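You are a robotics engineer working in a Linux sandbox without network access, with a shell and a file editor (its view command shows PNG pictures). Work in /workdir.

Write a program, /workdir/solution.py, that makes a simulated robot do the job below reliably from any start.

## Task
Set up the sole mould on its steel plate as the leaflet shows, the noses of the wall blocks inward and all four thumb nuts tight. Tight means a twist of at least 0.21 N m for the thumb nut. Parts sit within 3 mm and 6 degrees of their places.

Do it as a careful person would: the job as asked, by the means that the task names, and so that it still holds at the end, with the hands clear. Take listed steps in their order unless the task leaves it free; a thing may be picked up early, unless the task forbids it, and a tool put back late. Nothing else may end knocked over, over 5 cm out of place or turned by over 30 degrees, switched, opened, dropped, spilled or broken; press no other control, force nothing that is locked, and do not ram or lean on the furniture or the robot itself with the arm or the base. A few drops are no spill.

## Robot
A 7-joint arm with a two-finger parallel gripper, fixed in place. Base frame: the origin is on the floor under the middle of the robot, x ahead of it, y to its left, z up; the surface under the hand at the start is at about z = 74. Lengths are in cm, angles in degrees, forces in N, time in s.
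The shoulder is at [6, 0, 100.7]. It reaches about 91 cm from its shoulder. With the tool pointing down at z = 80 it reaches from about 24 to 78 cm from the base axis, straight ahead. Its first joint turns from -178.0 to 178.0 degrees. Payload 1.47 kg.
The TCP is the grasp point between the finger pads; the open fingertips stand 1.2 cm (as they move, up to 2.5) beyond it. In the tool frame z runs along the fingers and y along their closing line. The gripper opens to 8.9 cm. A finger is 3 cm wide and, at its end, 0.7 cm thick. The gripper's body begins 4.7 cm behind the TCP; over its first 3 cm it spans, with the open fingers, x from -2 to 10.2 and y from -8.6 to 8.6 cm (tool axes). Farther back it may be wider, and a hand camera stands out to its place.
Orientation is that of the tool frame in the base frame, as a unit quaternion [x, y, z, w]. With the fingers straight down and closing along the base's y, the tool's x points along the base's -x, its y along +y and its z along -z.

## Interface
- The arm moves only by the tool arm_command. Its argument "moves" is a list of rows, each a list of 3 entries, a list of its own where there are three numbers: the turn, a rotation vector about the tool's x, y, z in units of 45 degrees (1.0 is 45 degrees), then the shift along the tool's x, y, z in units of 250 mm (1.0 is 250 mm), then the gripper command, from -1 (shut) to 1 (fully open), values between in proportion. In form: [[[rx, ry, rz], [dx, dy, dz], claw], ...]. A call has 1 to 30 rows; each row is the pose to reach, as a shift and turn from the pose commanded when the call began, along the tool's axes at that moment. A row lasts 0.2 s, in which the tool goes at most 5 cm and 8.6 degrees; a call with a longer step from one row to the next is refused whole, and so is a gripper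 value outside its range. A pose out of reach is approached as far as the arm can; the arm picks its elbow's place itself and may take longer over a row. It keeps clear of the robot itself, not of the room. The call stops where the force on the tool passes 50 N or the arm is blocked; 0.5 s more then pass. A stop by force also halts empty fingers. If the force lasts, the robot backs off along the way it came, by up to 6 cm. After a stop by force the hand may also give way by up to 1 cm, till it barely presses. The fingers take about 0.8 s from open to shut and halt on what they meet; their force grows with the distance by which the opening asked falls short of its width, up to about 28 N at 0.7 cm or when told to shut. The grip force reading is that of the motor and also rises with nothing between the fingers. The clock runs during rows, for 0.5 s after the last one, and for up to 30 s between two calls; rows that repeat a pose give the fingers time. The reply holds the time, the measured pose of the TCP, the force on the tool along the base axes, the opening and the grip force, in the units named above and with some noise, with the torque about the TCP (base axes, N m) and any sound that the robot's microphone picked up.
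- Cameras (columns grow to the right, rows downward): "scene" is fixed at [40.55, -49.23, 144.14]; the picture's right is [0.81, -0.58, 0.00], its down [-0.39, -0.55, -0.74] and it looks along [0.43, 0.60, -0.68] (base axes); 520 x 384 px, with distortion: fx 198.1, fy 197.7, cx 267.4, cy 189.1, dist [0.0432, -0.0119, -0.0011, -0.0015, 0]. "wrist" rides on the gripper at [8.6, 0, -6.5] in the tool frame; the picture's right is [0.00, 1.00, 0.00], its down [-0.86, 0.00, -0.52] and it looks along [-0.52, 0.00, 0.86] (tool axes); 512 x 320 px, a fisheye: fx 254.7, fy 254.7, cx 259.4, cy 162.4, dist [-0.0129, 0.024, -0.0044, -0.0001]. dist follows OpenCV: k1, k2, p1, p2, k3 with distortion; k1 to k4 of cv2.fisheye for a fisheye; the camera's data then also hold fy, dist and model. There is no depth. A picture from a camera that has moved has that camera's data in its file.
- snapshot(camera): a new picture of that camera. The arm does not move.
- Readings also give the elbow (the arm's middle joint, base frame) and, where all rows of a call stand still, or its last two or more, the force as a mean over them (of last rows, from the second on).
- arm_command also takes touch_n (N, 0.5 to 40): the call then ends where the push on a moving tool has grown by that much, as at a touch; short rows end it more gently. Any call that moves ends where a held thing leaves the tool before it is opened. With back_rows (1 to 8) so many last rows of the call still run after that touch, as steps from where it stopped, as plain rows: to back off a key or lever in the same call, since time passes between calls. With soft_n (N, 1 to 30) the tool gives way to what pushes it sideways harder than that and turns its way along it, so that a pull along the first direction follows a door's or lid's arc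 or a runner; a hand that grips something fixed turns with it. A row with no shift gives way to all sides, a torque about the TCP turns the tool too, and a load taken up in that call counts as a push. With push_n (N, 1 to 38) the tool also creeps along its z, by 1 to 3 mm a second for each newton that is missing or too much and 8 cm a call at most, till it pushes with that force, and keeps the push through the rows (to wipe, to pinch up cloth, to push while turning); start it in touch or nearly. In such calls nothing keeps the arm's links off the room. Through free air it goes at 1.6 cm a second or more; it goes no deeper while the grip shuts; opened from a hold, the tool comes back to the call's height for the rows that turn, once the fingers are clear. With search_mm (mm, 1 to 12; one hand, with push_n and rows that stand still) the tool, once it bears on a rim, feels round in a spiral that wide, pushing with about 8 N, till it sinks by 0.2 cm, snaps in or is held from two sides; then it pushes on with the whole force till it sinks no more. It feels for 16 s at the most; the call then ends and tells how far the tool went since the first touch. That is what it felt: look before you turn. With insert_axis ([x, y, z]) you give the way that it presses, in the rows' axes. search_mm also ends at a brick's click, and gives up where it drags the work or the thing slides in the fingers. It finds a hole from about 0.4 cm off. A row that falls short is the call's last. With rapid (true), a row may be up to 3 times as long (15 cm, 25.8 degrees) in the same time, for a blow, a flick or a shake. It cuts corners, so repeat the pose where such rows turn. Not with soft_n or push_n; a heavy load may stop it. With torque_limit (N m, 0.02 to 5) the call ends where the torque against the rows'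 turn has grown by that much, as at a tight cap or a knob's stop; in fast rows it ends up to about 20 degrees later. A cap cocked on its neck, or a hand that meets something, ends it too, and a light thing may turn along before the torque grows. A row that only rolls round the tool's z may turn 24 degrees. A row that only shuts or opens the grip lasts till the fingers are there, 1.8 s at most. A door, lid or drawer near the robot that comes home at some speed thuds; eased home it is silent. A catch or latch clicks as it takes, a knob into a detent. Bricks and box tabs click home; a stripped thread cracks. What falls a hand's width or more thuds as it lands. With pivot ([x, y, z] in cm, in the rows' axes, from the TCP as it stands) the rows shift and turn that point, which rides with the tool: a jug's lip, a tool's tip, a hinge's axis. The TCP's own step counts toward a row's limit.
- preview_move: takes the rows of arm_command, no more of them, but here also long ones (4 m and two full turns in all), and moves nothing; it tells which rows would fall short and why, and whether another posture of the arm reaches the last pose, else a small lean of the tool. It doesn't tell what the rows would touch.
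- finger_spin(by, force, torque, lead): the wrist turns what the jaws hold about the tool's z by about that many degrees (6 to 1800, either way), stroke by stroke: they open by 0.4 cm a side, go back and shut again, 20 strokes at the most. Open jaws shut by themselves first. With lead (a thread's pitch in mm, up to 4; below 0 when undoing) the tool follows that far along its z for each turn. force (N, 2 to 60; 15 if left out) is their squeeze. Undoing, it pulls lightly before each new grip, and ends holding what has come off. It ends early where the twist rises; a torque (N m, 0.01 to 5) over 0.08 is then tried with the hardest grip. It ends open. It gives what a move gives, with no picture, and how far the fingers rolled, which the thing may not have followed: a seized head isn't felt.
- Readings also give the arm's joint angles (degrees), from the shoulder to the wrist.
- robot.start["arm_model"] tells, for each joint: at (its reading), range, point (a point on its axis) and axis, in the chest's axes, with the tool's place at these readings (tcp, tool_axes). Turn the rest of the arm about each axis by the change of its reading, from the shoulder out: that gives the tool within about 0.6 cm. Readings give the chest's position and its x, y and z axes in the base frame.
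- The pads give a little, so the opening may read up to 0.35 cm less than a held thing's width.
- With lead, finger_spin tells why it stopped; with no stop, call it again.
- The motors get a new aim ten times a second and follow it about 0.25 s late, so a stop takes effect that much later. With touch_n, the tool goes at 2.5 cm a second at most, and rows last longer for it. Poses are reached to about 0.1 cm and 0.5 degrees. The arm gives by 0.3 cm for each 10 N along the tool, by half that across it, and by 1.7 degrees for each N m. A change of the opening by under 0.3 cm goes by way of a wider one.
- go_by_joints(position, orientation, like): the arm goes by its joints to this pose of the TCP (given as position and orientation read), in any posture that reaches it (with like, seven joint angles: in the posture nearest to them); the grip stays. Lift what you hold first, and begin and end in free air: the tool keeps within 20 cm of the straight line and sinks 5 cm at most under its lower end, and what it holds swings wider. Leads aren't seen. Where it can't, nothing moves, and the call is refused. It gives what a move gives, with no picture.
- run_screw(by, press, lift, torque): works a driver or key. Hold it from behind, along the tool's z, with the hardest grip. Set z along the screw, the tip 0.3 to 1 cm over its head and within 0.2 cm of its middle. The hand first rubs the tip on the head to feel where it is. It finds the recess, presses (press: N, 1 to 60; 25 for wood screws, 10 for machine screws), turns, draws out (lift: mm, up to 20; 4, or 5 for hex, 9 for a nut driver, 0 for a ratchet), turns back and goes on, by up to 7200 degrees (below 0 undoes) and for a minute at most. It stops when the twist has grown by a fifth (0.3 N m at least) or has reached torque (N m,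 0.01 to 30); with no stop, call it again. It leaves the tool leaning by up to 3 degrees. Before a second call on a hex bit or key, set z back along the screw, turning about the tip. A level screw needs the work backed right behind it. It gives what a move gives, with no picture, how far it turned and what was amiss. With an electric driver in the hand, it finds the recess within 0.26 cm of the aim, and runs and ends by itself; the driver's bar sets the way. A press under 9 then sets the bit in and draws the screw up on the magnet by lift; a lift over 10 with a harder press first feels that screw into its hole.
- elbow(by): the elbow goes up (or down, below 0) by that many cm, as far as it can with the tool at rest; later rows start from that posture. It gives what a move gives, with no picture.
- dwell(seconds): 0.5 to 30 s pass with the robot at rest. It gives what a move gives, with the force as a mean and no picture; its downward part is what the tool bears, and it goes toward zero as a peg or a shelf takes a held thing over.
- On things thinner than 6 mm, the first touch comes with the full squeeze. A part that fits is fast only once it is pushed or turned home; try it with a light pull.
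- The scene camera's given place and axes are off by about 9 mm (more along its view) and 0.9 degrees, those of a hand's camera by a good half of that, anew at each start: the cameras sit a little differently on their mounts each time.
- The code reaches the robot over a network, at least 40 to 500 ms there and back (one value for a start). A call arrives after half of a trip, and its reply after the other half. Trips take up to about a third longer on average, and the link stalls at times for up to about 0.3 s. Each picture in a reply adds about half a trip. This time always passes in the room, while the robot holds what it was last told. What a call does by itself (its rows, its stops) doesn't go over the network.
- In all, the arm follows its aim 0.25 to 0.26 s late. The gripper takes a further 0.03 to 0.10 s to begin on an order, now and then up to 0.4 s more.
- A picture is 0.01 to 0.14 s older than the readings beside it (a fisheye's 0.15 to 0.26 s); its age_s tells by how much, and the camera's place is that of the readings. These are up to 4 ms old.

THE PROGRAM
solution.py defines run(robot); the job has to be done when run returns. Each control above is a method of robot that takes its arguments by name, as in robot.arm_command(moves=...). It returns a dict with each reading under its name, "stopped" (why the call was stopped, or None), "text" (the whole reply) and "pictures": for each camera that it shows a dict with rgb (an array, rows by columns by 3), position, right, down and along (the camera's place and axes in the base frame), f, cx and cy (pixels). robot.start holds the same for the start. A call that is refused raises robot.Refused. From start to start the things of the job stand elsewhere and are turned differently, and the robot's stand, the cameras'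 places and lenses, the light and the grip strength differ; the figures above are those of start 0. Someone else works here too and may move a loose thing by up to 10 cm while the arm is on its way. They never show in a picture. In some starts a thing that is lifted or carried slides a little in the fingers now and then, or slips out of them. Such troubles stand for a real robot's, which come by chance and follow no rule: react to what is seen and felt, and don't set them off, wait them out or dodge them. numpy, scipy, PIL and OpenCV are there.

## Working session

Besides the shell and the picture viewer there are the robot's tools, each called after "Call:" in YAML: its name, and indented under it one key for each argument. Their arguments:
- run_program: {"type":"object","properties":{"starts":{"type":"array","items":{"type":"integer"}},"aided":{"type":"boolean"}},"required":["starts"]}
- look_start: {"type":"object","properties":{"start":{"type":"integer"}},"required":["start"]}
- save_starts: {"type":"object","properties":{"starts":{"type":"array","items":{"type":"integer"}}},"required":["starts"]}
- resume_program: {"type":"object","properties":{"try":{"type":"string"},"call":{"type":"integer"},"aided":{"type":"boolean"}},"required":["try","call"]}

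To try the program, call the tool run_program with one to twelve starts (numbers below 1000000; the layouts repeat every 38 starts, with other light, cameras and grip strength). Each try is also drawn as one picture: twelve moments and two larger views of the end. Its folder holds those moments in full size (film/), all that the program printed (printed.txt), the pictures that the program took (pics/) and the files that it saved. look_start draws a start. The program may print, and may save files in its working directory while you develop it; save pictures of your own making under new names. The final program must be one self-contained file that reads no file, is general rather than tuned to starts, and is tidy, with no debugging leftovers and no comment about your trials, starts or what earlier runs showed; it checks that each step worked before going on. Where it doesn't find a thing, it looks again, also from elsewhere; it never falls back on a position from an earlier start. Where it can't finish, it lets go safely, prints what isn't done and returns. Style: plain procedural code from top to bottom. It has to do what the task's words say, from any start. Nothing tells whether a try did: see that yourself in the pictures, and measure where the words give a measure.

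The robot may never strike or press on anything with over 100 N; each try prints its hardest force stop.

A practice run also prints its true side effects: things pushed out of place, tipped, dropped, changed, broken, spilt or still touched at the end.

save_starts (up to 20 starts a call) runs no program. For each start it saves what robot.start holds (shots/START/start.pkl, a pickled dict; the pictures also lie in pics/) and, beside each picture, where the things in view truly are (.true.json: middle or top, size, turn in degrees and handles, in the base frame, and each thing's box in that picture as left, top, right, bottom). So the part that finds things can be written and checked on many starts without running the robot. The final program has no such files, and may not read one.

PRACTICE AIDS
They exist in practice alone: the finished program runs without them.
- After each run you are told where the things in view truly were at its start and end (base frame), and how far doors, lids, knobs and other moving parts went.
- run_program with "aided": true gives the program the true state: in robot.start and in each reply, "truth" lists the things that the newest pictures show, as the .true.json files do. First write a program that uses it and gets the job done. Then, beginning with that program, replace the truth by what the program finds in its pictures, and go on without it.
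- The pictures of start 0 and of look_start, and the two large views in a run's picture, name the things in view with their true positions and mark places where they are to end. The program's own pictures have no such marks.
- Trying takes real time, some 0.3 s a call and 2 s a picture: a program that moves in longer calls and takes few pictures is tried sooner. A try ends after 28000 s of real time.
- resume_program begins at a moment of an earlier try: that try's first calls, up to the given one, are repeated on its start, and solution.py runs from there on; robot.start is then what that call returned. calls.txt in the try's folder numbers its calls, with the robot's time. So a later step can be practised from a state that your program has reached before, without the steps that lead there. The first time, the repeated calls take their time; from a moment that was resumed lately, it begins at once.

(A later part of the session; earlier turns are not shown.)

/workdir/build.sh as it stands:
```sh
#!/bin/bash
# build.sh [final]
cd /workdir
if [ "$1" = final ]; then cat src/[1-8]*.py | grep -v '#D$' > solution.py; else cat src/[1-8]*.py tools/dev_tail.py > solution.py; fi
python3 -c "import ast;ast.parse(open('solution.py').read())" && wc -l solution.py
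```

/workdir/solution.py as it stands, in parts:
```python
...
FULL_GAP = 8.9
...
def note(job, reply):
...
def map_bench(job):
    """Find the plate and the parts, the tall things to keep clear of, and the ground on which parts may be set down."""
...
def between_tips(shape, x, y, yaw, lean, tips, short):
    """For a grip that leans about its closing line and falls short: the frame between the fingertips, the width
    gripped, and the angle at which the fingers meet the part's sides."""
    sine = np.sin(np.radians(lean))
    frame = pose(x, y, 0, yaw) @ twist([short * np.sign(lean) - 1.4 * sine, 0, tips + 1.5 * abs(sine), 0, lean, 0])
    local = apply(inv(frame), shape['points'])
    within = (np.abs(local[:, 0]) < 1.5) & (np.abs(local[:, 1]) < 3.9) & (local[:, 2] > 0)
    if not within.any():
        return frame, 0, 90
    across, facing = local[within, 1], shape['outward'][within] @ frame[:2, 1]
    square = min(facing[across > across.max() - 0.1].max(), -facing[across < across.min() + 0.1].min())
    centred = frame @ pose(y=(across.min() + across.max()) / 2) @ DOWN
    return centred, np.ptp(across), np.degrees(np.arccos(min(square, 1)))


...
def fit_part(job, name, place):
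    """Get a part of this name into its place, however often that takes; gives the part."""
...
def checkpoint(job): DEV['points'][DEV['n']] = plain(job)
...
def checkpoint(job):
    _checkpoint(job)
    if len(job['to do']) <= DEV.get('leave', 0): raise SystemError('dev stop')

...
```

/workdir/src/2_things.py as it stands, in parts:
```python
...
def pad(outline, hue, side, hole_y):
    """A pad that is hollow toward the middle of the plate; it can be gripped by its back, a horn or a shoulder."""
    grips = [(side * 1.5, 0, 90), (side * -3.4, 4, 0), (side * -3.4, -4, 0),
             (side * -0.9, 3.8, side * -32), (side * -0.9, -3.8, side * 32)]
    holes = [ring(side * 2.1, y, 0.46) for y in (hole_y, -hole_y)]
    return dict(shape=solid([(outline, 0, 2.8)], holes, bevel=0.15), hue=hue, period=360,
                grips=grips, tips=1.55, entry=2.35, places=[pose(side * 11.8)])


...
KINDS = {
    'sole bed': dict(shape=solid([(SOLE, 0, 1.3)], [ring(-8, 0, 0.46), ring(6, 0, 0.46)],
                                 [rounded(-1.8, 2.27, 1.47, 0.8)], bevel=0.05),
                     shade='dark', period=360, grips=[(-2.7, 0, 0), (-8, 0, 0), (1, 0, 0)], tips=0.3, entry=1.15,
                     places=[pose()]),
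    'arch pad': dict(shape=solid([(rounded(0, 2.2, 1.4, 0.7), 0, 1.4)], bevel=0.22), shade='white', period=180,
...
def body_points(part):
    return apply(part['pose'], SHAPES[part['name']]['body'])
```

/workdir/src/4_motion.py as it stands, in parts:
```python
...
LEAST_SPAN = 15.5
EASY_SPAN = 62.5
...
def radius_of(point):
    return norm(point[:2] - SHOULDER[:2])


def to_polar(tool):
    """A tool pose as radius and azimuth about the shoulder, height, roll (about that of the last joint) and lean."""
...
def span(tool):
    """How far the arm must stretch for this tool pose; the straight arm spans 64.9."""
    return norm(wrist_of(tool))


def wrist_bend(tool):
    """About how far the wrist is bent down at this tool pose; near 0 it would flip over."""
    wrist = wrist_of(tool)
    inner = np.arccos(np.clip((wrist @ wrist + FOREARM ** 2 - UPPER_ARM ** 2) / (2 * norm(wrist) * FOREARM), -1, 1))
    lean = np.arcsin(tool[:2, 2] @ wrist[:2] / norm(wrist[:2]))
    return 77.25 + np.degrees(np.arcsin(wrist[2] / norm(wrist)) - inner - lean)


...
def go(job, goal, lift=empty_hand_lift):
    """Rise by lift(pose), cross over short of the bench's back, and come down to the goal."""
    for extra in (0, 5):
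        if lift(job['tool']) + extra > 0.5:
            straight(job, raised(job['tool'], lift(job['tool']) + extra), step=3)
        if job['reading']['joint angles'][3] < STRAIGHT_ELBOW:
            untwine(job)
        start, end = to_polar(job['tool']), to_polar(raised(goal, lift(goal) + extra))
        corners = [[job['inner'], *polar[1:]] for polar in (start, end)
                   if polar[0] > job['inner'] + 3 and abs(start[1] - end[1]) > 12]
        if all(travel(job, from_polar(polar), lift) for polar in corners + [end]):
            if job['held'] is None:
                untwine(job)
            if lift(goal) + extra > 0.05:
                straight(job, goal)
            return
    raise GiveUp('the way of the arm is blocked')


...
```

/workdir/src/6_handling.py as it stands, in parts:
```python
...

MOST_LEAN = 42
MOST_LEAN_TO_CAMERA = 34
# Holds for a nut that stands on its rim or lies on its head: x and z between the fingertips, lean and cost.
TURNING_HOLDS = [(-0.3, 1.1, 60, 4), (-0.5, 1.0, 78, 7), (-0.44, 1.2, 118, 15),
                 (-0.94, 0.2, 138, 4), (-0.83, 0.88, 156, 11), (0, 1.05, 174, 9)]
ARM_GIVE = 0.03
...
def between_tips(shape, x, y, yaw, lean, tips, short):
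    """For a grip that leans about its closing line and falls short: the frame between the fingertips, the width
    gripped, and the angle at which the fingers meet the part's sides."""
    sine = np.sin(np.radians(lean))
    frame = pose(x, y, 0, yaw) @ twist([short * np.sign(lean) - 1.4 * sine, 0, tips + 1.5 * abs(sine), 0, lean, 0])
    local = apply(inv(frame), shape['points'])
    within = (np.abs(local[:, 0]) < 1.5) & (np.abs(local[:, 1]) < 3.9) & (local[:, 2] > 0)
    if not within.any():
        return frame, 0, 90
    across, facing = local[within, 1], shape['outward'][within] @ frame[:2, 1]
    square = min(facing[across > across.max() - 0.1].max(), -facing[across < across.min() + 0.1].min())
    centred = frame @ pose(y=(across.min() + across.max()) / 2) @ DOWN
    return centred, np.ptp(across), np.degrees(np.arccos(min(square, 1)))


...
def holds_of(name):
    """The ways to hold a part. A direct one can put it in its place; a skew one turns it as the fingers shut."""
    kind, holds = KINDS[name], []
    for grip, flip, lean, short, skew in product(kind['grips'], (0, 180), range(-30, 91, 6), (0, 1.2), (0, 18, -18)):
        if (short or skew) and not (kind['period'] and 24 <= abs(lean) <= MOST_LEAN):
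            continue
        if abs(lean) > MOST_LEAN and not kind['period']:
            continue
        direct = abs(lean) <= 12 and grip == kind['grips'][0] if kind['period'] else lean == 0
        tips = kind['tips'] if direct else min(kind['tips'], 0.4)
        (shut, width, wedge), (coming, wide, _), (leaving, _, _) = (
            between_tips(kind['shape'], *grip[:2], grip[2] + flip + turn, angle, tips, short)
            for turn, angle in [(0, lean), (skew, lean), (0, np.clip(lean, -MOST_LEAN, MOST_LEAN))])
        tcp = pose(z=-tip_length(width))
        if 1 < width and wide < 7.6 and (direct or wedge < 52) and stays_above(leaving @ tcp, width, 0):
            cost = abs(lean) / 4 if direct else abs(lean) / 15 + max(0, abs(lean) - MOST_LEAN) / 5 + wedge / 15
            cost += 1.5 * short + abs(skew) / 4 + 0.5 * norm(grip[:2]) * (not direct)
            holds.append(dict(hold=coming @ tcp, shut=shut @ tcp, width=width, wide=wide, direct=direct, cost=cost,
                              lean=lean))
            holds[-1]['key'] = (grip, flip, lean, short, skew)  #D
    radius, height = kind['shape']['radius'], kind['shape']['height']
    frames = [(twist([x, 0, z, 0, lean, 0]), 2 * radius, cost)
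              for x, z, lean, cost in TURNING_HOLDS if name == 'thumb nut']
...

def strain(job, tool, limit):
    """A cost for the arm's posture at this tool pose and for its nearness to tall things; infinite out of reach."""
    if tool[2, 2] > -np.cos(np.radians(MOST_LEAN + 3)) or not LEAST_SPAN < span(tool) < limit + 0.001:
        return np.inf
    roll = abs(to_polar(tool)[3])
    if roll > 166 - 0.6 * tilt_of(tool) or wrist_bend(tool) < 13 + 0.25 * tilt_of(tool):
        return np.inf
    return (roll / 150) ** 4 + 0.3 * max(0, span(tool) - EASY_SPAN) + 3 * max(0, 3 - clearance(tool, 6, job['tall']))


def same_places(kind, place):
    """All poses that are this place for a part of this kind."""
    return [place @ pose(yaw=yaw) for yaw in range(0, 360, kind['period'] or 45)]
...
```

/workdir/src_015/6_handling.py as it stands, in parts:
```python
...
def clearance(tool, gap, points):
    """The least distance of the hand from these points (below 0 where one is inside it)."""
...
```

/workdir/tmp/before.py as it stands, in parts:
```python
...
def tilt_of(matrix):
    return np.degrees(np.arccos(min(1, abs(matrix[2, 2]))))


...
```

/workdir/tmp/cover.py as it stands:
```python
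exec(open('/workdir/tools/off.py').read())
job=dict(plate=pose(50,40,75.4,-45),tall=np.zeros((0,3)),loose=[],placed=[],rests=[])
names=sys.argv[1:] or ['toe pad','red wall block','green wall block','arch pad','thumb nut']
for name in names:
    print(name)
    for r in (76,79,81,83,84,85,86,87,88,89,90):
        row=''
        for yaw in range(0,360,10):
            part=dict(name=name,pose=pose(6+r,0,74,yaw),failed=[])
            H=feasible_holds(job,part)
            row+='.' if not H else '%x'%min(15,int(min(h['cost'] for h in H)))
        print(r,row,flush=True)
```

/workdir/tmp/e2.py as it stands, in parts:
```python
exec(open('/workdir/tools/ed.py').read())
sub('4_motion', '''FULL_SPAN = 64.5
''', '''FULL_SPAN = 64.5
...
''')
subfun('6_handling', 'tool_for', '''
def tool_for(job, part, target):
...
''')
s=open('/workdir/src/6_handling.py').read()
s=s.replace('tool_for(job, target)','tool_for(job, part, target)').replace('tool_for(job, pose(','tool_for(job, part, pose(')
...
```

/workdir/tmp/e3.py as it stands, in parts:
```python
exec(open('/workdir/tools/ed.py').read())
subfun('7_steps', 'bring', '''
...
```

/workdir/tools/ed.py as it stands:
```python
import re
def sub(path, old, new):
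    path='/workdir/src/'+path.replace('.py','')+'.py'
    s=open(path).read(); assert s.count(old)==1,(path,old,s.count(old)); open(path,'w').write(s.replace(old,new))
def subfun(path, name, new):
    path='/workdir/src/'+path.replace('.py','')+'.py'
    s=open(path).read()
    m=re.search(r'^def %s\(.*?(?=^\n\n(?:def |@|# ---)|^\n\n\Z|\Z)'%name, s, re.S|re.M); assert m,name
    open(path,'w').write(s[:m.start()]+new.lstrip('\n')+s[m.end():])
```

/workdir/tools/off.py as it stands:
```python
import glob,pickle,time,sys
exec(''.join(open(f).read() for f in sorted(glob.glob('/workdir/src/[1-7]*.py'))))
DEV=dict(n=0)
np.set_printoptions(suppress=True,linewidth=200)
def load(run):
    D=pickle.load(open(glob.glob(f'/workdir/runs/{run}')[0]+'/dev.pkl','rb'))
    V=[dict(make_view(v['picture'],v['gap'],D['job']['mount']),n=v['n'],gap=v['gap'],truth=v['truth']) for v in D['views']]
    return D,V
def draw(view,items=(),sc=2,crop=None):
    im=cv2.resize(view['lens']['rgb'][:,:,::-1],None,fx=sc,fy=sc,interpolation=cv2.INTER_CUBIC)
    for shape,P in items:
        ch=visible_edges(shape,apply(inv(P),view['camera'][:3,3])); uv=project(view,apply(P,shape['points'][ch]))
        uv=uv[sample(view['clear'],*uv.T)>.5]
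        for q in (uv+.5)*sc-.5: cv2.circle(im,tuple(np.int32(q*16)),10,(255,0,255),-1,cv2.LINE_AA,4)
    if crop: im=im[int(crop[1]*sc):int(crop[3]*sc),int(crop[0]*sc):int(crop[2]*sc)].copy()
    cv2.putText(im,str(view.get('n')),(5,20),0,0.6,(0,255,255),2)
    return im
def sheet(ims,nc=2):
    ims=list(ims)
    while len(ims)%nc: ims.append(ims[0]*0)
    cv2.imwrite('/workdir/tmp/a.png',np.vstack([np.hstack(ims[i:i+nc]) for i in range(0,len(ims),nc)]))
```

```bash
cd /workdir && cat > tmp/e.py <<'E'
exec(open('tools/ed.py').read())
f='6_handling' if 'MOST_LEAN = 42' in open('src/6_handling.py').read() else '5_survey'
sub(f, """MOST_LEAN = 42
MOST_LEAN_TO_CAMERA = 34
""", """MOST_LEAN = 42
MOST_LEAN_TO_CAMERA = 34
# Beyond this radius the arm is stretched out, and the tool may lean this much.
FAR_RADIUS, FAR_LEAN = 81, 54
""")
sub('6_handling', """        if (short or skew) and not (kind['period'] and 24 <= abs(lean) <= MOST_LEAN):
            continue
        if abs(lean) > MOST_LEAN and not kind['period']:
            continue
""", """        if (short or skew) and not (kind['period'] and 24 <= abs(lean) <= FAR_LEAN):
            continue
        if abs(lean) > FAR_LEAN and not kind['period']:
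            continue
""")
subfun('6_handling', 'strain', '''
def strain(job, tool, limit):
    """A cost for the arm's posture at this tool pose and for its nearness to tall things; infinite out of reach."""
    far = radius_of(tool[:3, 3]) > FAR_RADIUS
    most_lean, least_bend = (FAR_LEAN, -3) if far else (MOST_LEAN, 13 + 0.25 * tilt_of(tool))
    if tool[2, 2] > -np.cos(np.radians(most_lean + 3)) or not LEAST_SPAN < span(tool) < limit + 0.001:
        return np.inf
    roll = abs(to_polar(tool)[3])
    if roll > 166 - 0.6 * tilt_of(tool) or wrist_bend(tool) < least_bend:
        return np.inf
    return (roll / 150) ** 4 + 0.3 * max(0, span(tool) - EASY_SPAN) + 3 * max(0, 3 - clearance(tool, 6, job['tall']))
''')
sub('4_motion', """        corners = [[job['inner'], *polar[1:]] for polar in (start, end)
""", """        corners = [[job['inner'], *polar[1:5], max(polar[5], -30)] for polar in (start, end)
""")
sub('2_things', """    grips = [(side * 1.5, 0, 90), (side * -3.4, 4, 0), (side * -3.4, -4, 0),
""", """    grips = [(side * 1.5, 0, 90), (side * 3.6, 0, 0), (side * -3.4, 4, 0), (side * -3.4, -4, 0),
""")
sub('2_things', "it can be gripped by its back, a horn or a shoulder.", "it can be gripped by its middle, back, horns or shoulders.")
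E
python3 tmp/e.py; grep -n 'A pad that' src/2_things.py | awk '{print length}'; python3 - <<'E'
exec(open('/workdir/tools/off.py').read())
for h in holds_of('toe pad'):
    if h['key'][0]==(3.6,0,0) and h['key'][1]==0: print(h['key'], round(h['width'],2), round(h['wide'],2), round(h['cost'],1))
E
time python3 tmp/cover.py
```

```text
124
((3.6, 0, 0), 0, -24, 0, 18) 7.78 7.02 9.5
((3.6, 0, 0), 0, -24, 0, -18) 7.78 7.02 9.5
((3.6, 0, 0), 0, -24, 1.2, 18) 7.78 7.18 11.3
((3.6, 0, 0), 0, -24, 1.2, -18) 7.78 7.18 11.3
((3.6, 0, 0), 0, 24, 0, 18) 7.62 7.0 9.5
((3.6, 0, 0), 0, 24, 0, -18) 7.62 7.0 9.5
((3.6, 0, 0), 0, 24, 1.2, 0) 6.63 6.63 6.8
((3.6, 0, 0), 0, 24, 1.2, 18) 6.63 5.3 11.3
((3.6, 0, 0), 0, 24, 1.2, -18) 6.63 5.3 11.3
((3.6, 0, 0), 0, 30, 0, 18) 7.78 7.0 9.9
((3.6, 0, 0), 0, 30, 0, -18) 7.78 7.0 9.9
((3.6, 0, 0), 0, 30, 1.2, 0) 6.63 6.63 7.2
((3.6, 0, 0), 0, 30, 1.2, 18) 6.63 6.94 11.7
((3.6, 0, 0), 0, 30, 1.2, -18) 6.63 6.94 11.7
((3.6, 0, 0), 0, 36, 0, 18) 7.78 7.02 10.3
((3.6, 0, 0), 0, 36, 0, -18) 7.78 7.02 10.3
((3.6, 0, 0), 0, 36, 1.2, 0) 6.8 6.8 7.6
((3.6, 0, 0), 0, 36, 1.2, 18) 6.8 6.94 12.1
((3.6, 0, 0), 0, 36, 1.2, -18) 6.8 6.94 12.1
((3.6, 0, 0), 0, 42, 0, 18) 7.78 7.02 10.7
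((3.6, 0, 0), 0, 42, 0, -18) 7.78 7.02 10.7
((3.6, 0, 0), 0, 42, 1.2, 0) 6.96 6.96 8.0
((3.6, 0, 0), 0, 42, 1.2, 18) 6.96 6.94 12.5
((3.6, 0, 0), 0, 42, 1.2, -18) 6.96 6.94 12.5
((3.6, 0, 0), 0, 48, 0, 18) 7.78 7.04 12.3
((3.6, 0, 0), 0, 48, 0, -18) 7.78 7.04 12.3
((3.6, 0, 0), 0, 48, 1.2, 0) 7.13 7.13 9.6
((3.6, 0, 0), 0, 48, 1.2, 18) 7.13 6.94 14.1
((3.6, 0, 0), 0, 48, 1.2, -18) 7.13 6.94 14.1
((3.6, 0, 0), 0, 54, 0, 18) 7.78 7.04 13.9
((3.6, 0, 0), 0, 54, 0, -18) 7.78 7.04 13.9
((3.6, 0, 0), 0, 54, 1.2, 0) 6.96 6.96 11.2
((3.6, 0, 0), 0, 54, 1.2, 18) 6.96 6.65 15.7
((3.6, 0, 0), 0, 54, 1.2, -18) 6.96 6.65 15.7
toe pad
76 444444433333333444444433333333333334
79 455555554444455666666655444444444444
81 555555555555556666666665555554444444
83 555555555555677766666777655555544455
84 655555556656687776667778665665555555
85 6555555566677a877777778a776665555555
86 665555568778bba7777777abb87786555556
87 77655566a99dddb8777778bddd99a6655566
88 87666668ae...ec8877788ce...ea8666667
89 8876667ac.....ea88888ae.....ca766678
90 8888779ce.....fda888adf.....ec977888
red wall block
76 111111111111111111111111111111111111
79 111122111111122111111122111111122111
81 222222222122222222222222222122222222
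83 222344222222243222222234222222244322
84 223366322222365322222356322222366332
85 333577433233477433233477433233477533
86 345699643334699643334699643334699654
87 5569bb8644468bb8544458bb8644468bb965
88 668c..b86668bccb86668bccb86668b..c86
89 ...............dc888cd..............
90 ....................................
green wall block
76 111111111111111111111111111111111111
79 111122111111122111111122111111122111
81 222222222122222222222222222122222222
83 222344222222243222222234222222244322
84 223366322222365322222356322222366332
85 333577433233477433233477433233477533
86 345699643334699643334699643334699654
87 5569bb8644468bb8544458bb8644468bb965
88 668c.cb86668bccb86668bccb86668bc.c86
89 ...............dc888cd..............
90 ....................................
arch pad
76 111111111111111111111111111111111111
79 111122111111122111111122111111122111
81 112222222122222221112222222122222221
83 222233222222233222222233222222233222
84 222366322222366322222366322222366322
85 223477433233477432223477433233477432
86 334699643334699643334699643334699643
87 4468bb8644468bb8644468bb8644468bb864
88 668bccb86668bccb86668bccb86668bccb86
89 8cc.............cc8cc.............cc
90 ....................................
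thumb nut
76 111111111111111111111111111111111111
79 111111111111111111111111111111111111
81 211211211211211211211211211211211211
83 222222222222222222222222222222222222
84 222222222222222222222222222222222222
85 322322322322322322322322322322322322
86 333333333333333333333333333333333333
87 444444444444444444444444444444444444
88 ....................................
89 ....................................
90 ....................................
real	1m34.351s
user	1m33.878s
sys	0m0.146s
```

```bash
cd /workdir && cat > tmp/e.py <<'E'
exec(open('tools/ed.py').read())
sub('2_things', "(side * 3.6, 0, 0)", "(side * 3.15, 0, 0)")
sub('2_things', '"""A pad that is hollow toward the middle of the plate; it can be gripped by its middle, back, horns or shoulders."""', '"""A pad that is hollow toward the plate\'s middle; it can be gripped by its middle, back, horns or shoulders."""')
E
python3 tmp/e.py; python3 - <<'E'
exec(open('/workdir/tools/off.py').read())
for h in holds_of('toe pad'):
    if h['key'][0]==(3.15,0,0) and h['key'][1]==0: print(h['key'], round(h['width'],2), round(h['wide'],2), round(h['cost'],1))
for n in KINDS:
    print(n, [(h['key'], round(h['width'],2), round(h['wide'],2)) for h in holds_of(n) if h['wide']<h['width']-0.1 and h['key'][1]==0 and h['key'][2] in (36,-36)])
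print([(h['key'], round(h['width'],2), round(h['wide'],2)) for h in holds_of('toe pad') if len(h['key'])==5 and h['key'][0][:2]==(-0.9,3.8) and h['key'][2] in (36,54)])
E
```

```text
((3.15, 0, 0), 0, -24, 0, 18) 7.78 7.22 9.3
((3.15, 0, 0), 0, -24, 0, -18) 7.78 7.22 9.3
((3.15, 0, 0), 0, -24, 1.2, 18) 7.78 6.24 11.1
((3.15, 0, 0), 0, -24, 1.2, -18) 7.78 6.24 11.1
((3.15, 0, 0), 0, 24, 0, 18) 7.78 7.18 9.3
((3.15, 0, 0), 0, 24, 0, -18) 7.78 7.18 9.3
((3.15, 0, 0), 0, 24, 1.2, 0) 6.96 6.96 6.6
((3.15, 0, 0), 0, 24, 1.2, 18) 6.96 7.08 11.1
((3.15, 0, 0), 0, 24, 1.2, -18) 6.96 7.08 11.1
((3.15, 0, 0), 0, 30, 0, 18) 7.78 7.18 9.7
((3.15, 0, 0), 0, 30, 0, -18) 7.78 7.18 9.7
((3.15, 0, 0), 0, 30, 1.2, 0) 7.13 7.13 7.0
((3.15, 0, 0), 0, 30, 1.2, 18) 7.13 7.08 11.5
((3.15, 0, 0), 0, 30, 1.2, -18) 7.13 7.08 11.5
((3.15, 0, 0), 0, 36, 0, 18) 7.78 7.2 10.1
((3.15, 0, 0), 0, 36, 0, -18) 7.78 7.2 10.1
((3.15, 0, 0), 0, 36, 1.2, 0) 7.13 7.13 7.4
((3.15, 0, 0), 0, 36, 1.2, 18) 7.13 7.08 11.9
((3.15, 0, 0), 0, 36, 1.2, -18) 7.13 7.08 11.9
((3.15, 0, 0), 0, 42, 0, 18) 7.78 7.2 10.5
((3.15, 0, 0), 0, 42, 0, -18) 7.78 7.2 10.5
((3.15, 0, 0), 0, 42, 1.2, 0) 7.29 7.29 7.8
((3.15, 0, 0), 0, 42, 1.2, 18) 7.29 7.08 12.3
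((3.15, 0, 0), 0, 42, 1.2, -18) 7.29 7.08 12.3
((3.15, 0, 0), 0, 48, 0, 18) 7.78 7.22 12.1
((3.15, 0, 0), 0, 48, 0, -18) 7.78 7.22 12.1
((3.15, 0, 0), 0, 48, 1.2, 0) 7.45 7.45 9.4
((3.15, 0, 0), 0, 48, 1.2, 18) 7.45 7.09 13.9
((3.15, 0, 0), 0, 48, 1.2, -18) 7.45 7.09 13.9
((3.15, 0, 0), 0, 54, 0, 18) 7.78 7.22 13.7
((3.15, 0, 0), 0, 54, 0, -18) 7.78 7.22 13.7
((3.15, 0, 0), 0, 54, 1.2, 0) 7.45 7.45 11.0
((3.15, 0, 0), 0, 54, 1.2, 18) 7.45 7.09 15.5
((3.15, 0, 0), 0, 54, 1.2, -18) 7.45 7.09 15.5
sole bed [(((1, 0, 0), 0, 36, 1.2, 18), np.float64(7.11), np.float64(6.83)), (((1, 0, 0), 0, 36, 1.2, -18), np.float64(7.11), np.float64(6.83))]
arch pad []
heel pad [(((-3.15, 0, 0), 0, 36, 0, 18), np.float64(7.78), np.float64(7.25)), (((-3.15, 0, 0), 0, 36, 0, -18), np.float64(7.78), np.float64(7.25)), (((-3.15, 0, 0), 0, 36, 1.2, 18), np.float64(7.78), np.float64(7.38)), (((-3.15, 0, 0), 0, 36, 1.2, -18), np.float64(7.78), np.float64(7.38))]
toe pad [(((3.15, 0, 0), 0, 36, 0, 18), np.float64(7.78), np.float64(7.2)), (((3.15, 0, 0), 0, 36, 0, -18), np.float64(7.78), np.float64(7.2)), (((-3.4, 4, 0), 0, 36, 0, -18), np.float64(2.76), np.float64(2.51)), (((-3.4, -4, 0), 0, 36, 0, 18), np.float64(2.76), np.float64(2.51))]
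red wall block []
blue wall block []
green wall block []
slotted cover []
thumb nut []
[(((-0.9, 3.8, -32), 0, 36, 0, 0), np.float64(3.9), np.float64(3.9)), (((-0.9, 3.8, -32), 0, 36, 0, 18), np.float64(3.9), np.float64(5.07)), (((-0.9, 3.8, -32), 0, 36, 0, -18), np.float64(3.9), np.float64(5.01)), (((-0.9, 3.8, -32), 180, 36, 0, 0), np.float64(3.63), np.float64(3.63)), (((-0.9, 3.8, -32), 180, 36, 0, 18), np.float64(3.63), np.float64(5.07)), (((-0.9, 3.8, -32), 180, 36, 0, -18), np.float64(3.63), np.float64(4.75)), (((-0.9, 3.8, -32), 180, 36, 1.2, 0), np.float64(3.38), np.float64(3.38)), (((-0.9, 3.8, -32), 180, 36, 1.2, 18), np.float64(3.38), np.float64(3.33)), (((-0.9, 3.8, -32), 180, 36, 1.2, -18), np.float64(3.38), np.float64(4.24)), (((-0.9, 3.8, -32), 180, 54, 0, 0), np.float64(3.81), np.float64(3.81)), (((-0.9, 3.8, -32), 180, 54, 0, 18), np.float64(3.81), np.float64(5.07)), (((-0.9, 3.8, -32), 180, 54, 0, -18), np.float64(3.81), np.float64(4.92)), (((-0.9, 3.8, -32), 180, 54, 1.2, 0), np.float64(3.4), np.float64(3.4)), (((-0.9, 3.8, -32), 180, 54, 1.2, 18), np.float64(3.4), np.float64(3.5)), (((-0.9, 3.8, -32), 180, 54, 1.2, -18), np.float64(3.4), np.float64(4.33))]
```

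```bash
cd /workdir && python3 - <<'E' > tmp/h0.txt
exec(open('/workdir/tools/off.py').read())
for n in KINDS:
    for h in holds_of(n): print(n,h['key'])
E
cat > tmp/e.py <<'E'
exec(open('tools/ed.py').read())
sub('6_handling', """    if not within.any():
        return frame, 0, 90
""", """    if not within.any() or np.abs(local[within, 1]).max() > 3.8:
        return frame, 0, 90
""")
sub('6_handling', "if 1 < width and wide < 7.6 and (direct", "if min(width, wide) > 1 and (direct")
E
python3 tmp/e.py; python3 - <<'E' > tmp/h1.txt
exec(open('/workdir/tools/off.py').read())
for n in KINDS:
    for h in holds_of(n): print(n,h['key'])
E
diff tmp/h0.txt tmp/h1.txt | grep '^[<>]' | sed 's/), [0-9]*, / /' | awk '{$NF=""; $(NF-1)=""; $(NF-2)=""; print}' | sort | uniq -c; grep 'toe pad ((3.15' tmp/h1.txt | grep '), 0,'; python3 tmp/cover.py 'toe pad' 'heel pad'; grep -n -A28 '^def holds_of' src/6_handling.py
```

```text
     56 < heel pad ((-3.15, 0, 0   
     11 < heel pad ((0.9, -3.8, -32   
     11 < heel pad ((0.9, 3.8, 32   
     16 < sole bed ((-2.7, 0, 0   
     42 < sole bed ((1, 0, 0   
     11 < toe pad ((-0.9, -3.8, 32   
     11 < toe pad ((-0.9, 3.8, -32   
     28 < toe pad ((1.5, 0, 90   
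     56 < toe pad ((3.15, 0, 0   
toe pad ((3.15, 0, 0), 0, 24, 1.2, 0)
toe pad ((3.15, 0, 0), 0, 30, 1.2, 0)
toe pad ((3.15, 0, 0), 0, 36, 1.2, 0)
toe pad ((3.15, 0, 0), 0, 42, 1.2, 0)
toe pad ((3.15, 0, 0), 0, 48, 1.2, 0)
toe pad ((3.15, 0, 0), 0, 54, 1.2, 0)
toe pad
76 444444433333333444444433333333333334
79 455555554444455666666655444444444444
81 555555555555556666666665555554444444
83 555555555555677666666677655555544455
84 655555556656687766666778665665555555
85 6555555566677f877767778f776665555555
86 665555568778..977777779..87786555556
87 77655566a99....8777778....99a6655566
88 87666668ae.....9777779.....ea8666667
89 8876667ac......b88788b......ca766678
90 8888779ce.......98889.......ec977888
heel pad
76 555433333333333344444333333333333455
79 666655444444444444444444444444455666
81 666665555554444445554444445555556666
83 666676555555544555555544555555567666
84 66677a6555655555555555555565556a7766
85 67778a6666655555566655555566666a8777
86 77779ba666a655556666655556a666ab9777
87 7778.....da765566676665567ad.....877
88 7779.....ec876677777776678ce.....977
89 788b......db8777777777778bd......b88
90 889.......eca88877877888ace.......98
53:def holds_of(name):
54-    """The ways to hold a part. A direct one can put it in its place; a skew one turns it as the fingers shut."""
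55-    kind, holds = KINDS[name], []
56-    for grip, flip, lean, short, skew in product(kind['grips'], (0, 180), range(-30, 91, 6), (0, 1.2), (0, 18, -18)):
57-        if (short or skew) and not (kind['period'] and 24 <= abs(lean) <= FAR_LEAN):
58-            continue
59-        if abs(lean) > FAR_LEAN and not kind['period']:
60-            continue
61-        direct = abs(lean) <= 12 and grip == kind['grips'][0] if kind['period'] else lean == 0
62-        tips = kind['tips'] if direct else min(kind['tips'], 0.4)
63-        (shut, width, wedge), (coming, wide, _), (leaving, _, _) = (
64-            between_tips(kind['shape'], *grip[:2], grip[2] + flip + turn, angle, tips, short)
65-            for turn, angle in [(0, lean), (skew, lean), (0, np.clip(lean, -MOST_LEAN, MOST_LEAN))])
66-        tcp = pose(z=-tip_length(width))
67-        if min(width, wide) > 1 and (direct or wedge < 52) and stays_above(leaving @ tcp, width, 0):
68-            cost = abs(lean) / 4 if direct else abs(lean) / 15 + max(0, abs(lean) - MOST_LEAN) / 5 + wedge / 15
69-            cost += 1.5 * short + abs(skew) / 4 + 0.5 * norm(grip[:2]) * (not direct)
70-            holds.append(dict(hold=coming @ tcp, shut=shut @ tcp, width=width, wide=wide, direct=direct, cost=cost,
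71-                              lean=lean))
72-            holds[-1]['key'] = (grip, flip, lean, short, skew)  #D
73-    radius, height = kind['shape']['radius'], kind['shape']['height']
74-    frames = [(twist([x, 0, z, 0, lean, 0]), 2 * radius, cost)
75-              for x, z, lean, cost in TURNING_HOLDS if name == 'thumb nut']
76-    frames += [(twist([0, 0.9, height / 2, 90, 0, 0]), height, 14)] * int(radius < 4)
77-    for (frame, width, cost), yaw, flip in product(frames, range(0, 360, 15), (0, 180)):
78-        hold = pose(yaw=yaw) @ frame @ DOWN @ pose(z=-tip_length(width), yaw=flip)
79-        holds.append(dict(hold=hold, shut=hold, width=width, wide=width, direct=False, cost=cost, lean=90))
80-        holds[-1]['key'] = (yaw, flip, cost)  #D
81-    return [dict(way, leeway=leeway(kind['shape'], way['shut'], way['width'])) for way in holds]
```

```bash
cd /workdir && cat > tmp/e.py <<'E'
exec(open('tools/ed.py').read())
sub('6_handling', """    if not within.any() or np.abs(local[within, 1]).max() > 3.8:
""", """    if not within.any():
""")
sub('6_handling', "(np.abs(local[:, 1]) < 3.9)", "(np.abs(local[:, 1]) < 4.8)")
sub('6_handling', "if min(width, wide) > 1 and (direct or wedge < 52) and", "if 1 < width < wide + 0.3 < 7.9 and (direct or wedge < 52) and")
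E
python3 tmp/e.py; python3 - <<'E' > tmp/h1.txt
exec(open('/workdir/tools/off.py').read())
for n in KINDS:
    for h in holds_of(n): print(n,h['key'])
E
diff tmp/h0.txt tmp/h1.txt | grep '^[<>]' | sed 's/), [0-9]*, / /' | awk '{$NF=""; $(NF-1)=""; $(NF-2)=""; print}' | sort | uniq -c;  diff tmp/h0.txt tmp/h1.txt | grep 'toe pad ((-0.9, 3.8\|toe pad ((1.5' | tr '\n' ' '; python3 tmp/cover.py 'toe pad'
cat > tools/farfetch.py <<'E'

def _run(robot):
    job = dict(robot=robot, mount=np.eye(4), opening=FULL_GAP, inner=np.inf, held=None, loose=[], placed=[], rests=[], tall=np.zeros((0, 3)))
    job['to do'] = [(name, place) for name, kind in KINDS.items() for place in kind['places']]
    DEV['J'] = job
    note(job, robot.start)
    map_bench(job); checkpoint(job)
    job['to do'] = [s for s in job['to do'] if s[0] == 'toe pad']
    fit_part(job, 'toe pad', job['plate'] @ job['to do'][0][1])
    print('done')
E
./build.sh; cat tools/farfetch.py >> solution.py
```

```text
      6 < heel pad ((-1.5, 0, 90   
     56 < heel pad ((-3.15, 0, 0   
      2 < heel pad ((0.9, -3.8, -32   
      2 < heel pad ((0.9, 3.8, 32   
      8 < sole bed ((1, 0, 0   
      2 < toe pad ((-3.4, -4, 0   
      2 < toe pad ((-3.4, 4, 0   
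     18 < toe pad ((1.5, 0, 90   
     56 < toe pad ((3.15, 0, 0   
< toe pad ((1.5, 0, 90), 0, -30, 0, -18) < toe pad ((1.5, 0, 90), 0, -24, 0, -18) < toe pad ((1.5, 0, 90), 0, 24, 0, 18) < toe pad ((1.5, 0, 90), 0, 30, 0, 18) < toe pad ((1.5, 0, 90), 0, 36, 0, 18) < toe pad ((1.5, 0, 90), 0, 42, 0, 18) < toe pad ((1.5, 0, 90), 0, 42, 0, -18) < toe pad ((1.5, 0, 90), 0, 48, 0, 18) < toe pad ((1.5, 0, 90), 0, 48, 0, -18) < toe pad ((1.5, 0, 90), 180, -30, 0, 18) < toe pad ((1.5, 0, 90), 180, -24, 0, 18) < toe pad ((1.5, 0, 90), 180, 24, 0, -18) < toe pad ((1.5, 0, 90), 180, 30, 0, -18) < toe pad ((1.5, 0, 90), 180, 36, 0, -18) < toe pad ((1.5, 0, 90), 180, 42, 0, 18) < toe pad ((1.5, 0, 90), 180, 42, 0, -18) < toe pad ((1.5, 0, 90), 180, 48, 0, 18) < toe pad ((1.5, 0, 90), 180, 48, 0, -18) toe pad
76 444444433333333444444433333333333334
79 455555554444455666666655444444444444
81 555555555555556666666665555554444444
83 555555555555677666666677655555544455
84 655555556656687766666778665665555555
85 6555555566677f877767778f776665555555
86 665555568778..977777779..87786555556
87 77655566a99....8777778....99a6655566
88 87666668ae.....9777779.....ea8666667
89 8876667ac......b88788b......ca766678
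90 8888779ce.......98889.......ec977888
1537 solution.py
```

Call:
run_program:
  starts: [33,36]
  aided: true

```text
start 33: the program ran to its end; ended at 179 s after 83 calls; force stops 0; side effects: none; picture: runs/030_start33/film.png
truly, at the start (base frame, cm): mould plate middle [54.7, 28.5, 77.1], turned -46.0 degrees; sole bed middle [38.2, 17.3, 74.6], turned 135.0 degrees; arch pad middle [18.2, 40.5, 74.7], turned 30.0 degrees; heel pad middle [25.2, 60.8, 75.4], turned -160.0 degrees; toe pad middle [91.9, 11.8, 75.4], turned -141.0 degrees; red wall block middle [62.5, -3.7, 75.4], turned -73.0 degrees; blue wall block middle [74.7, 4.8, 75.4], turned 169.0 degrees; green wall block middle [80.8, -3.9, 75.4], turned -5.0 degrees; slotted cover middle [73.7, 14.6, 75.4], turned 44.0 degrees; red wall block middle [48.6, 54.0, 75.4], turned 45.0 degrees; blue wall block middle [11.9, 46.3, 75.4], turned -141.0 degrees; green wall block middle [12.3, 63.0, 75.4], turned 70.0 degrees; slotted cover middle [33.7, 48.8, 75.4], turned 36.0 degrees; thumb nut middle [21.3, 35.7, 74.7], turned 164.0 degrees; thumb nut middle [8.9, 52.3, 74.7], turned 1.0 degrees; thumb nut middle [56.5, 1.9, 74.7], turned -106.0 degrees
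truly, at the end (base frame, cm): mould plate middle [54.7, 28.5, 77.1], turned -46.0 degrees; sole bed middle [38.2, 17.3, 74.6], turned 135.0 degrees; arch pad middle [18.2, 40.5, 74.7], turned 30.0 degrees; heel pad middle [25.2, 60.8, 75.4], turned -160.0 degrees; toe pad middle [62.8, 20.1, 76.8], turned -46.0 degrees; red wall block middle [62.5, -3.7, 75.4], turned -73.0 degrees; blue wall block middle [74.7, 4.8, 75.4], turned 169.0 degrees; green wall block middle [80.8, -3.9, 75.4], turned -5.0 degrees; slotted cover middle [73.7, 14.6, 75.4], turned 44.0 degrees; red wall block middle [48.6, 54.0, 75.4], turned 45.0 degrees; blue wall block middle [11.9, 46.3, 75.4], turned -141.0 degrees; green wall block middle [12.3, 63.0, 75.4], turned 70.0 degrees; slotted cover middle [33.6, 49.1, 75.4], turned 34.0 degrees; thumb nut middle [21.3, 35.7, 74.7], turned 164.0 degrees; thumb nut middle [8.9, 52.3, 74.7], turned 1.0 degrees; thumb nut middle [56.5, 1.9, 74.7], turned -106.0 degrees
done
real 231 s, cpu 103 s, 83 calls

start 36: the program ran to its end; ended at 177 s after 78 calls; force stops 0; side effects: none; picture: runs/030_start36/film.png
truly, at the start (base frame, cm): mould plate middle [49.8, 38.7, 77.1], turned -45.0 degrees; sole bed middle [42.0, 18.0, 74.6], turned 121.0 degrees; arch pad middle [7.1, 46.7, 74.7], turned 26.0 degrees; heel pad middle [25.2, 67.0, 75.4], turned 8.0 degrees; toe pad middle [89.6, 11.7, 75.4], turned -167.0 degrees; red wall block middle [79.6, 28.9, 75.4], turned -72.0 degrees; blue wall block middle [80.4, -2.0, 75.4], turned 10.0 degrees; green wall block middle [63.7, 3.1, 75.4], turned 60.0 degrees; slotted cover middle [66.2, 16.5, 75.4], turned 53.0 degrees; red wall block middle [14.4, 48.5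, 75.4], turned -129.0 degrees; blue wall block middle [22.7, 44.3, 75.4], turned -76.0 degrees; green wall block middle [7.1, 58.7, 75.4], turned 27.0 degrees; slotted cover middle [32.8, 56.1, 75.4], turned 44.0 degrees; thumb nut middle [24.7, 28.6, 74.7], turned -106.0 degrees; thumb nut middle [16.3, 57.1, 74.7], turned -168.0 degrees; thumb nut middle [55.8, 5.9, 74.7], turned -79.0 degrees
truly, at the end (base frame, cm): mould plate middle [49.8, 38.7, 77.1], turned -45.0 degrees; sole bed middle [42.0, 18.0, 74.6], turned 121.0 degrees; arch pad middle [7.1, 46.7, 74.7], turned 26.0 degrees; heel pad middle [25.2, 67.0, 75.4], turned 8.0 degrees; toe pad middle [58.0, 30.4, 76.8], turned -45.0 degrees; red wall block middle [79.6, 28.9, 75.4], turned -72.0 degrees; blue wall block middle [80.4, -2.0, 75.4], turned 10.0 degrees; green wall block middle [63.6, 3.1, 75.4], turned 60.0 degrees; slotted cover middle [66.2, 16.5, 75.4], turned 53.0 degrees; red wall block middle [14.4, 48.5, 75.4], turned -129.0 degrees; blue wall block middle [22.7, 44.3, 75.4], turned -76.0 degrees; green wall block middle [7.1, 58.7, 75.4], turned 27.0 degrees; slotted cover middle [32.8, 56.1, 75.4], turned 44.0 degrees; thumb nut middle [24.7, 28.6, 74.7], turned -106.0 degrees; thumb nut middle [16.3, 57.1, 74.7], turned -168.0 degrees; thumb nut middle [55.8, 5.9, 74.7], turned -79.0 degrees
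done
real 216 s, cpu 97 s, 78 calls
```

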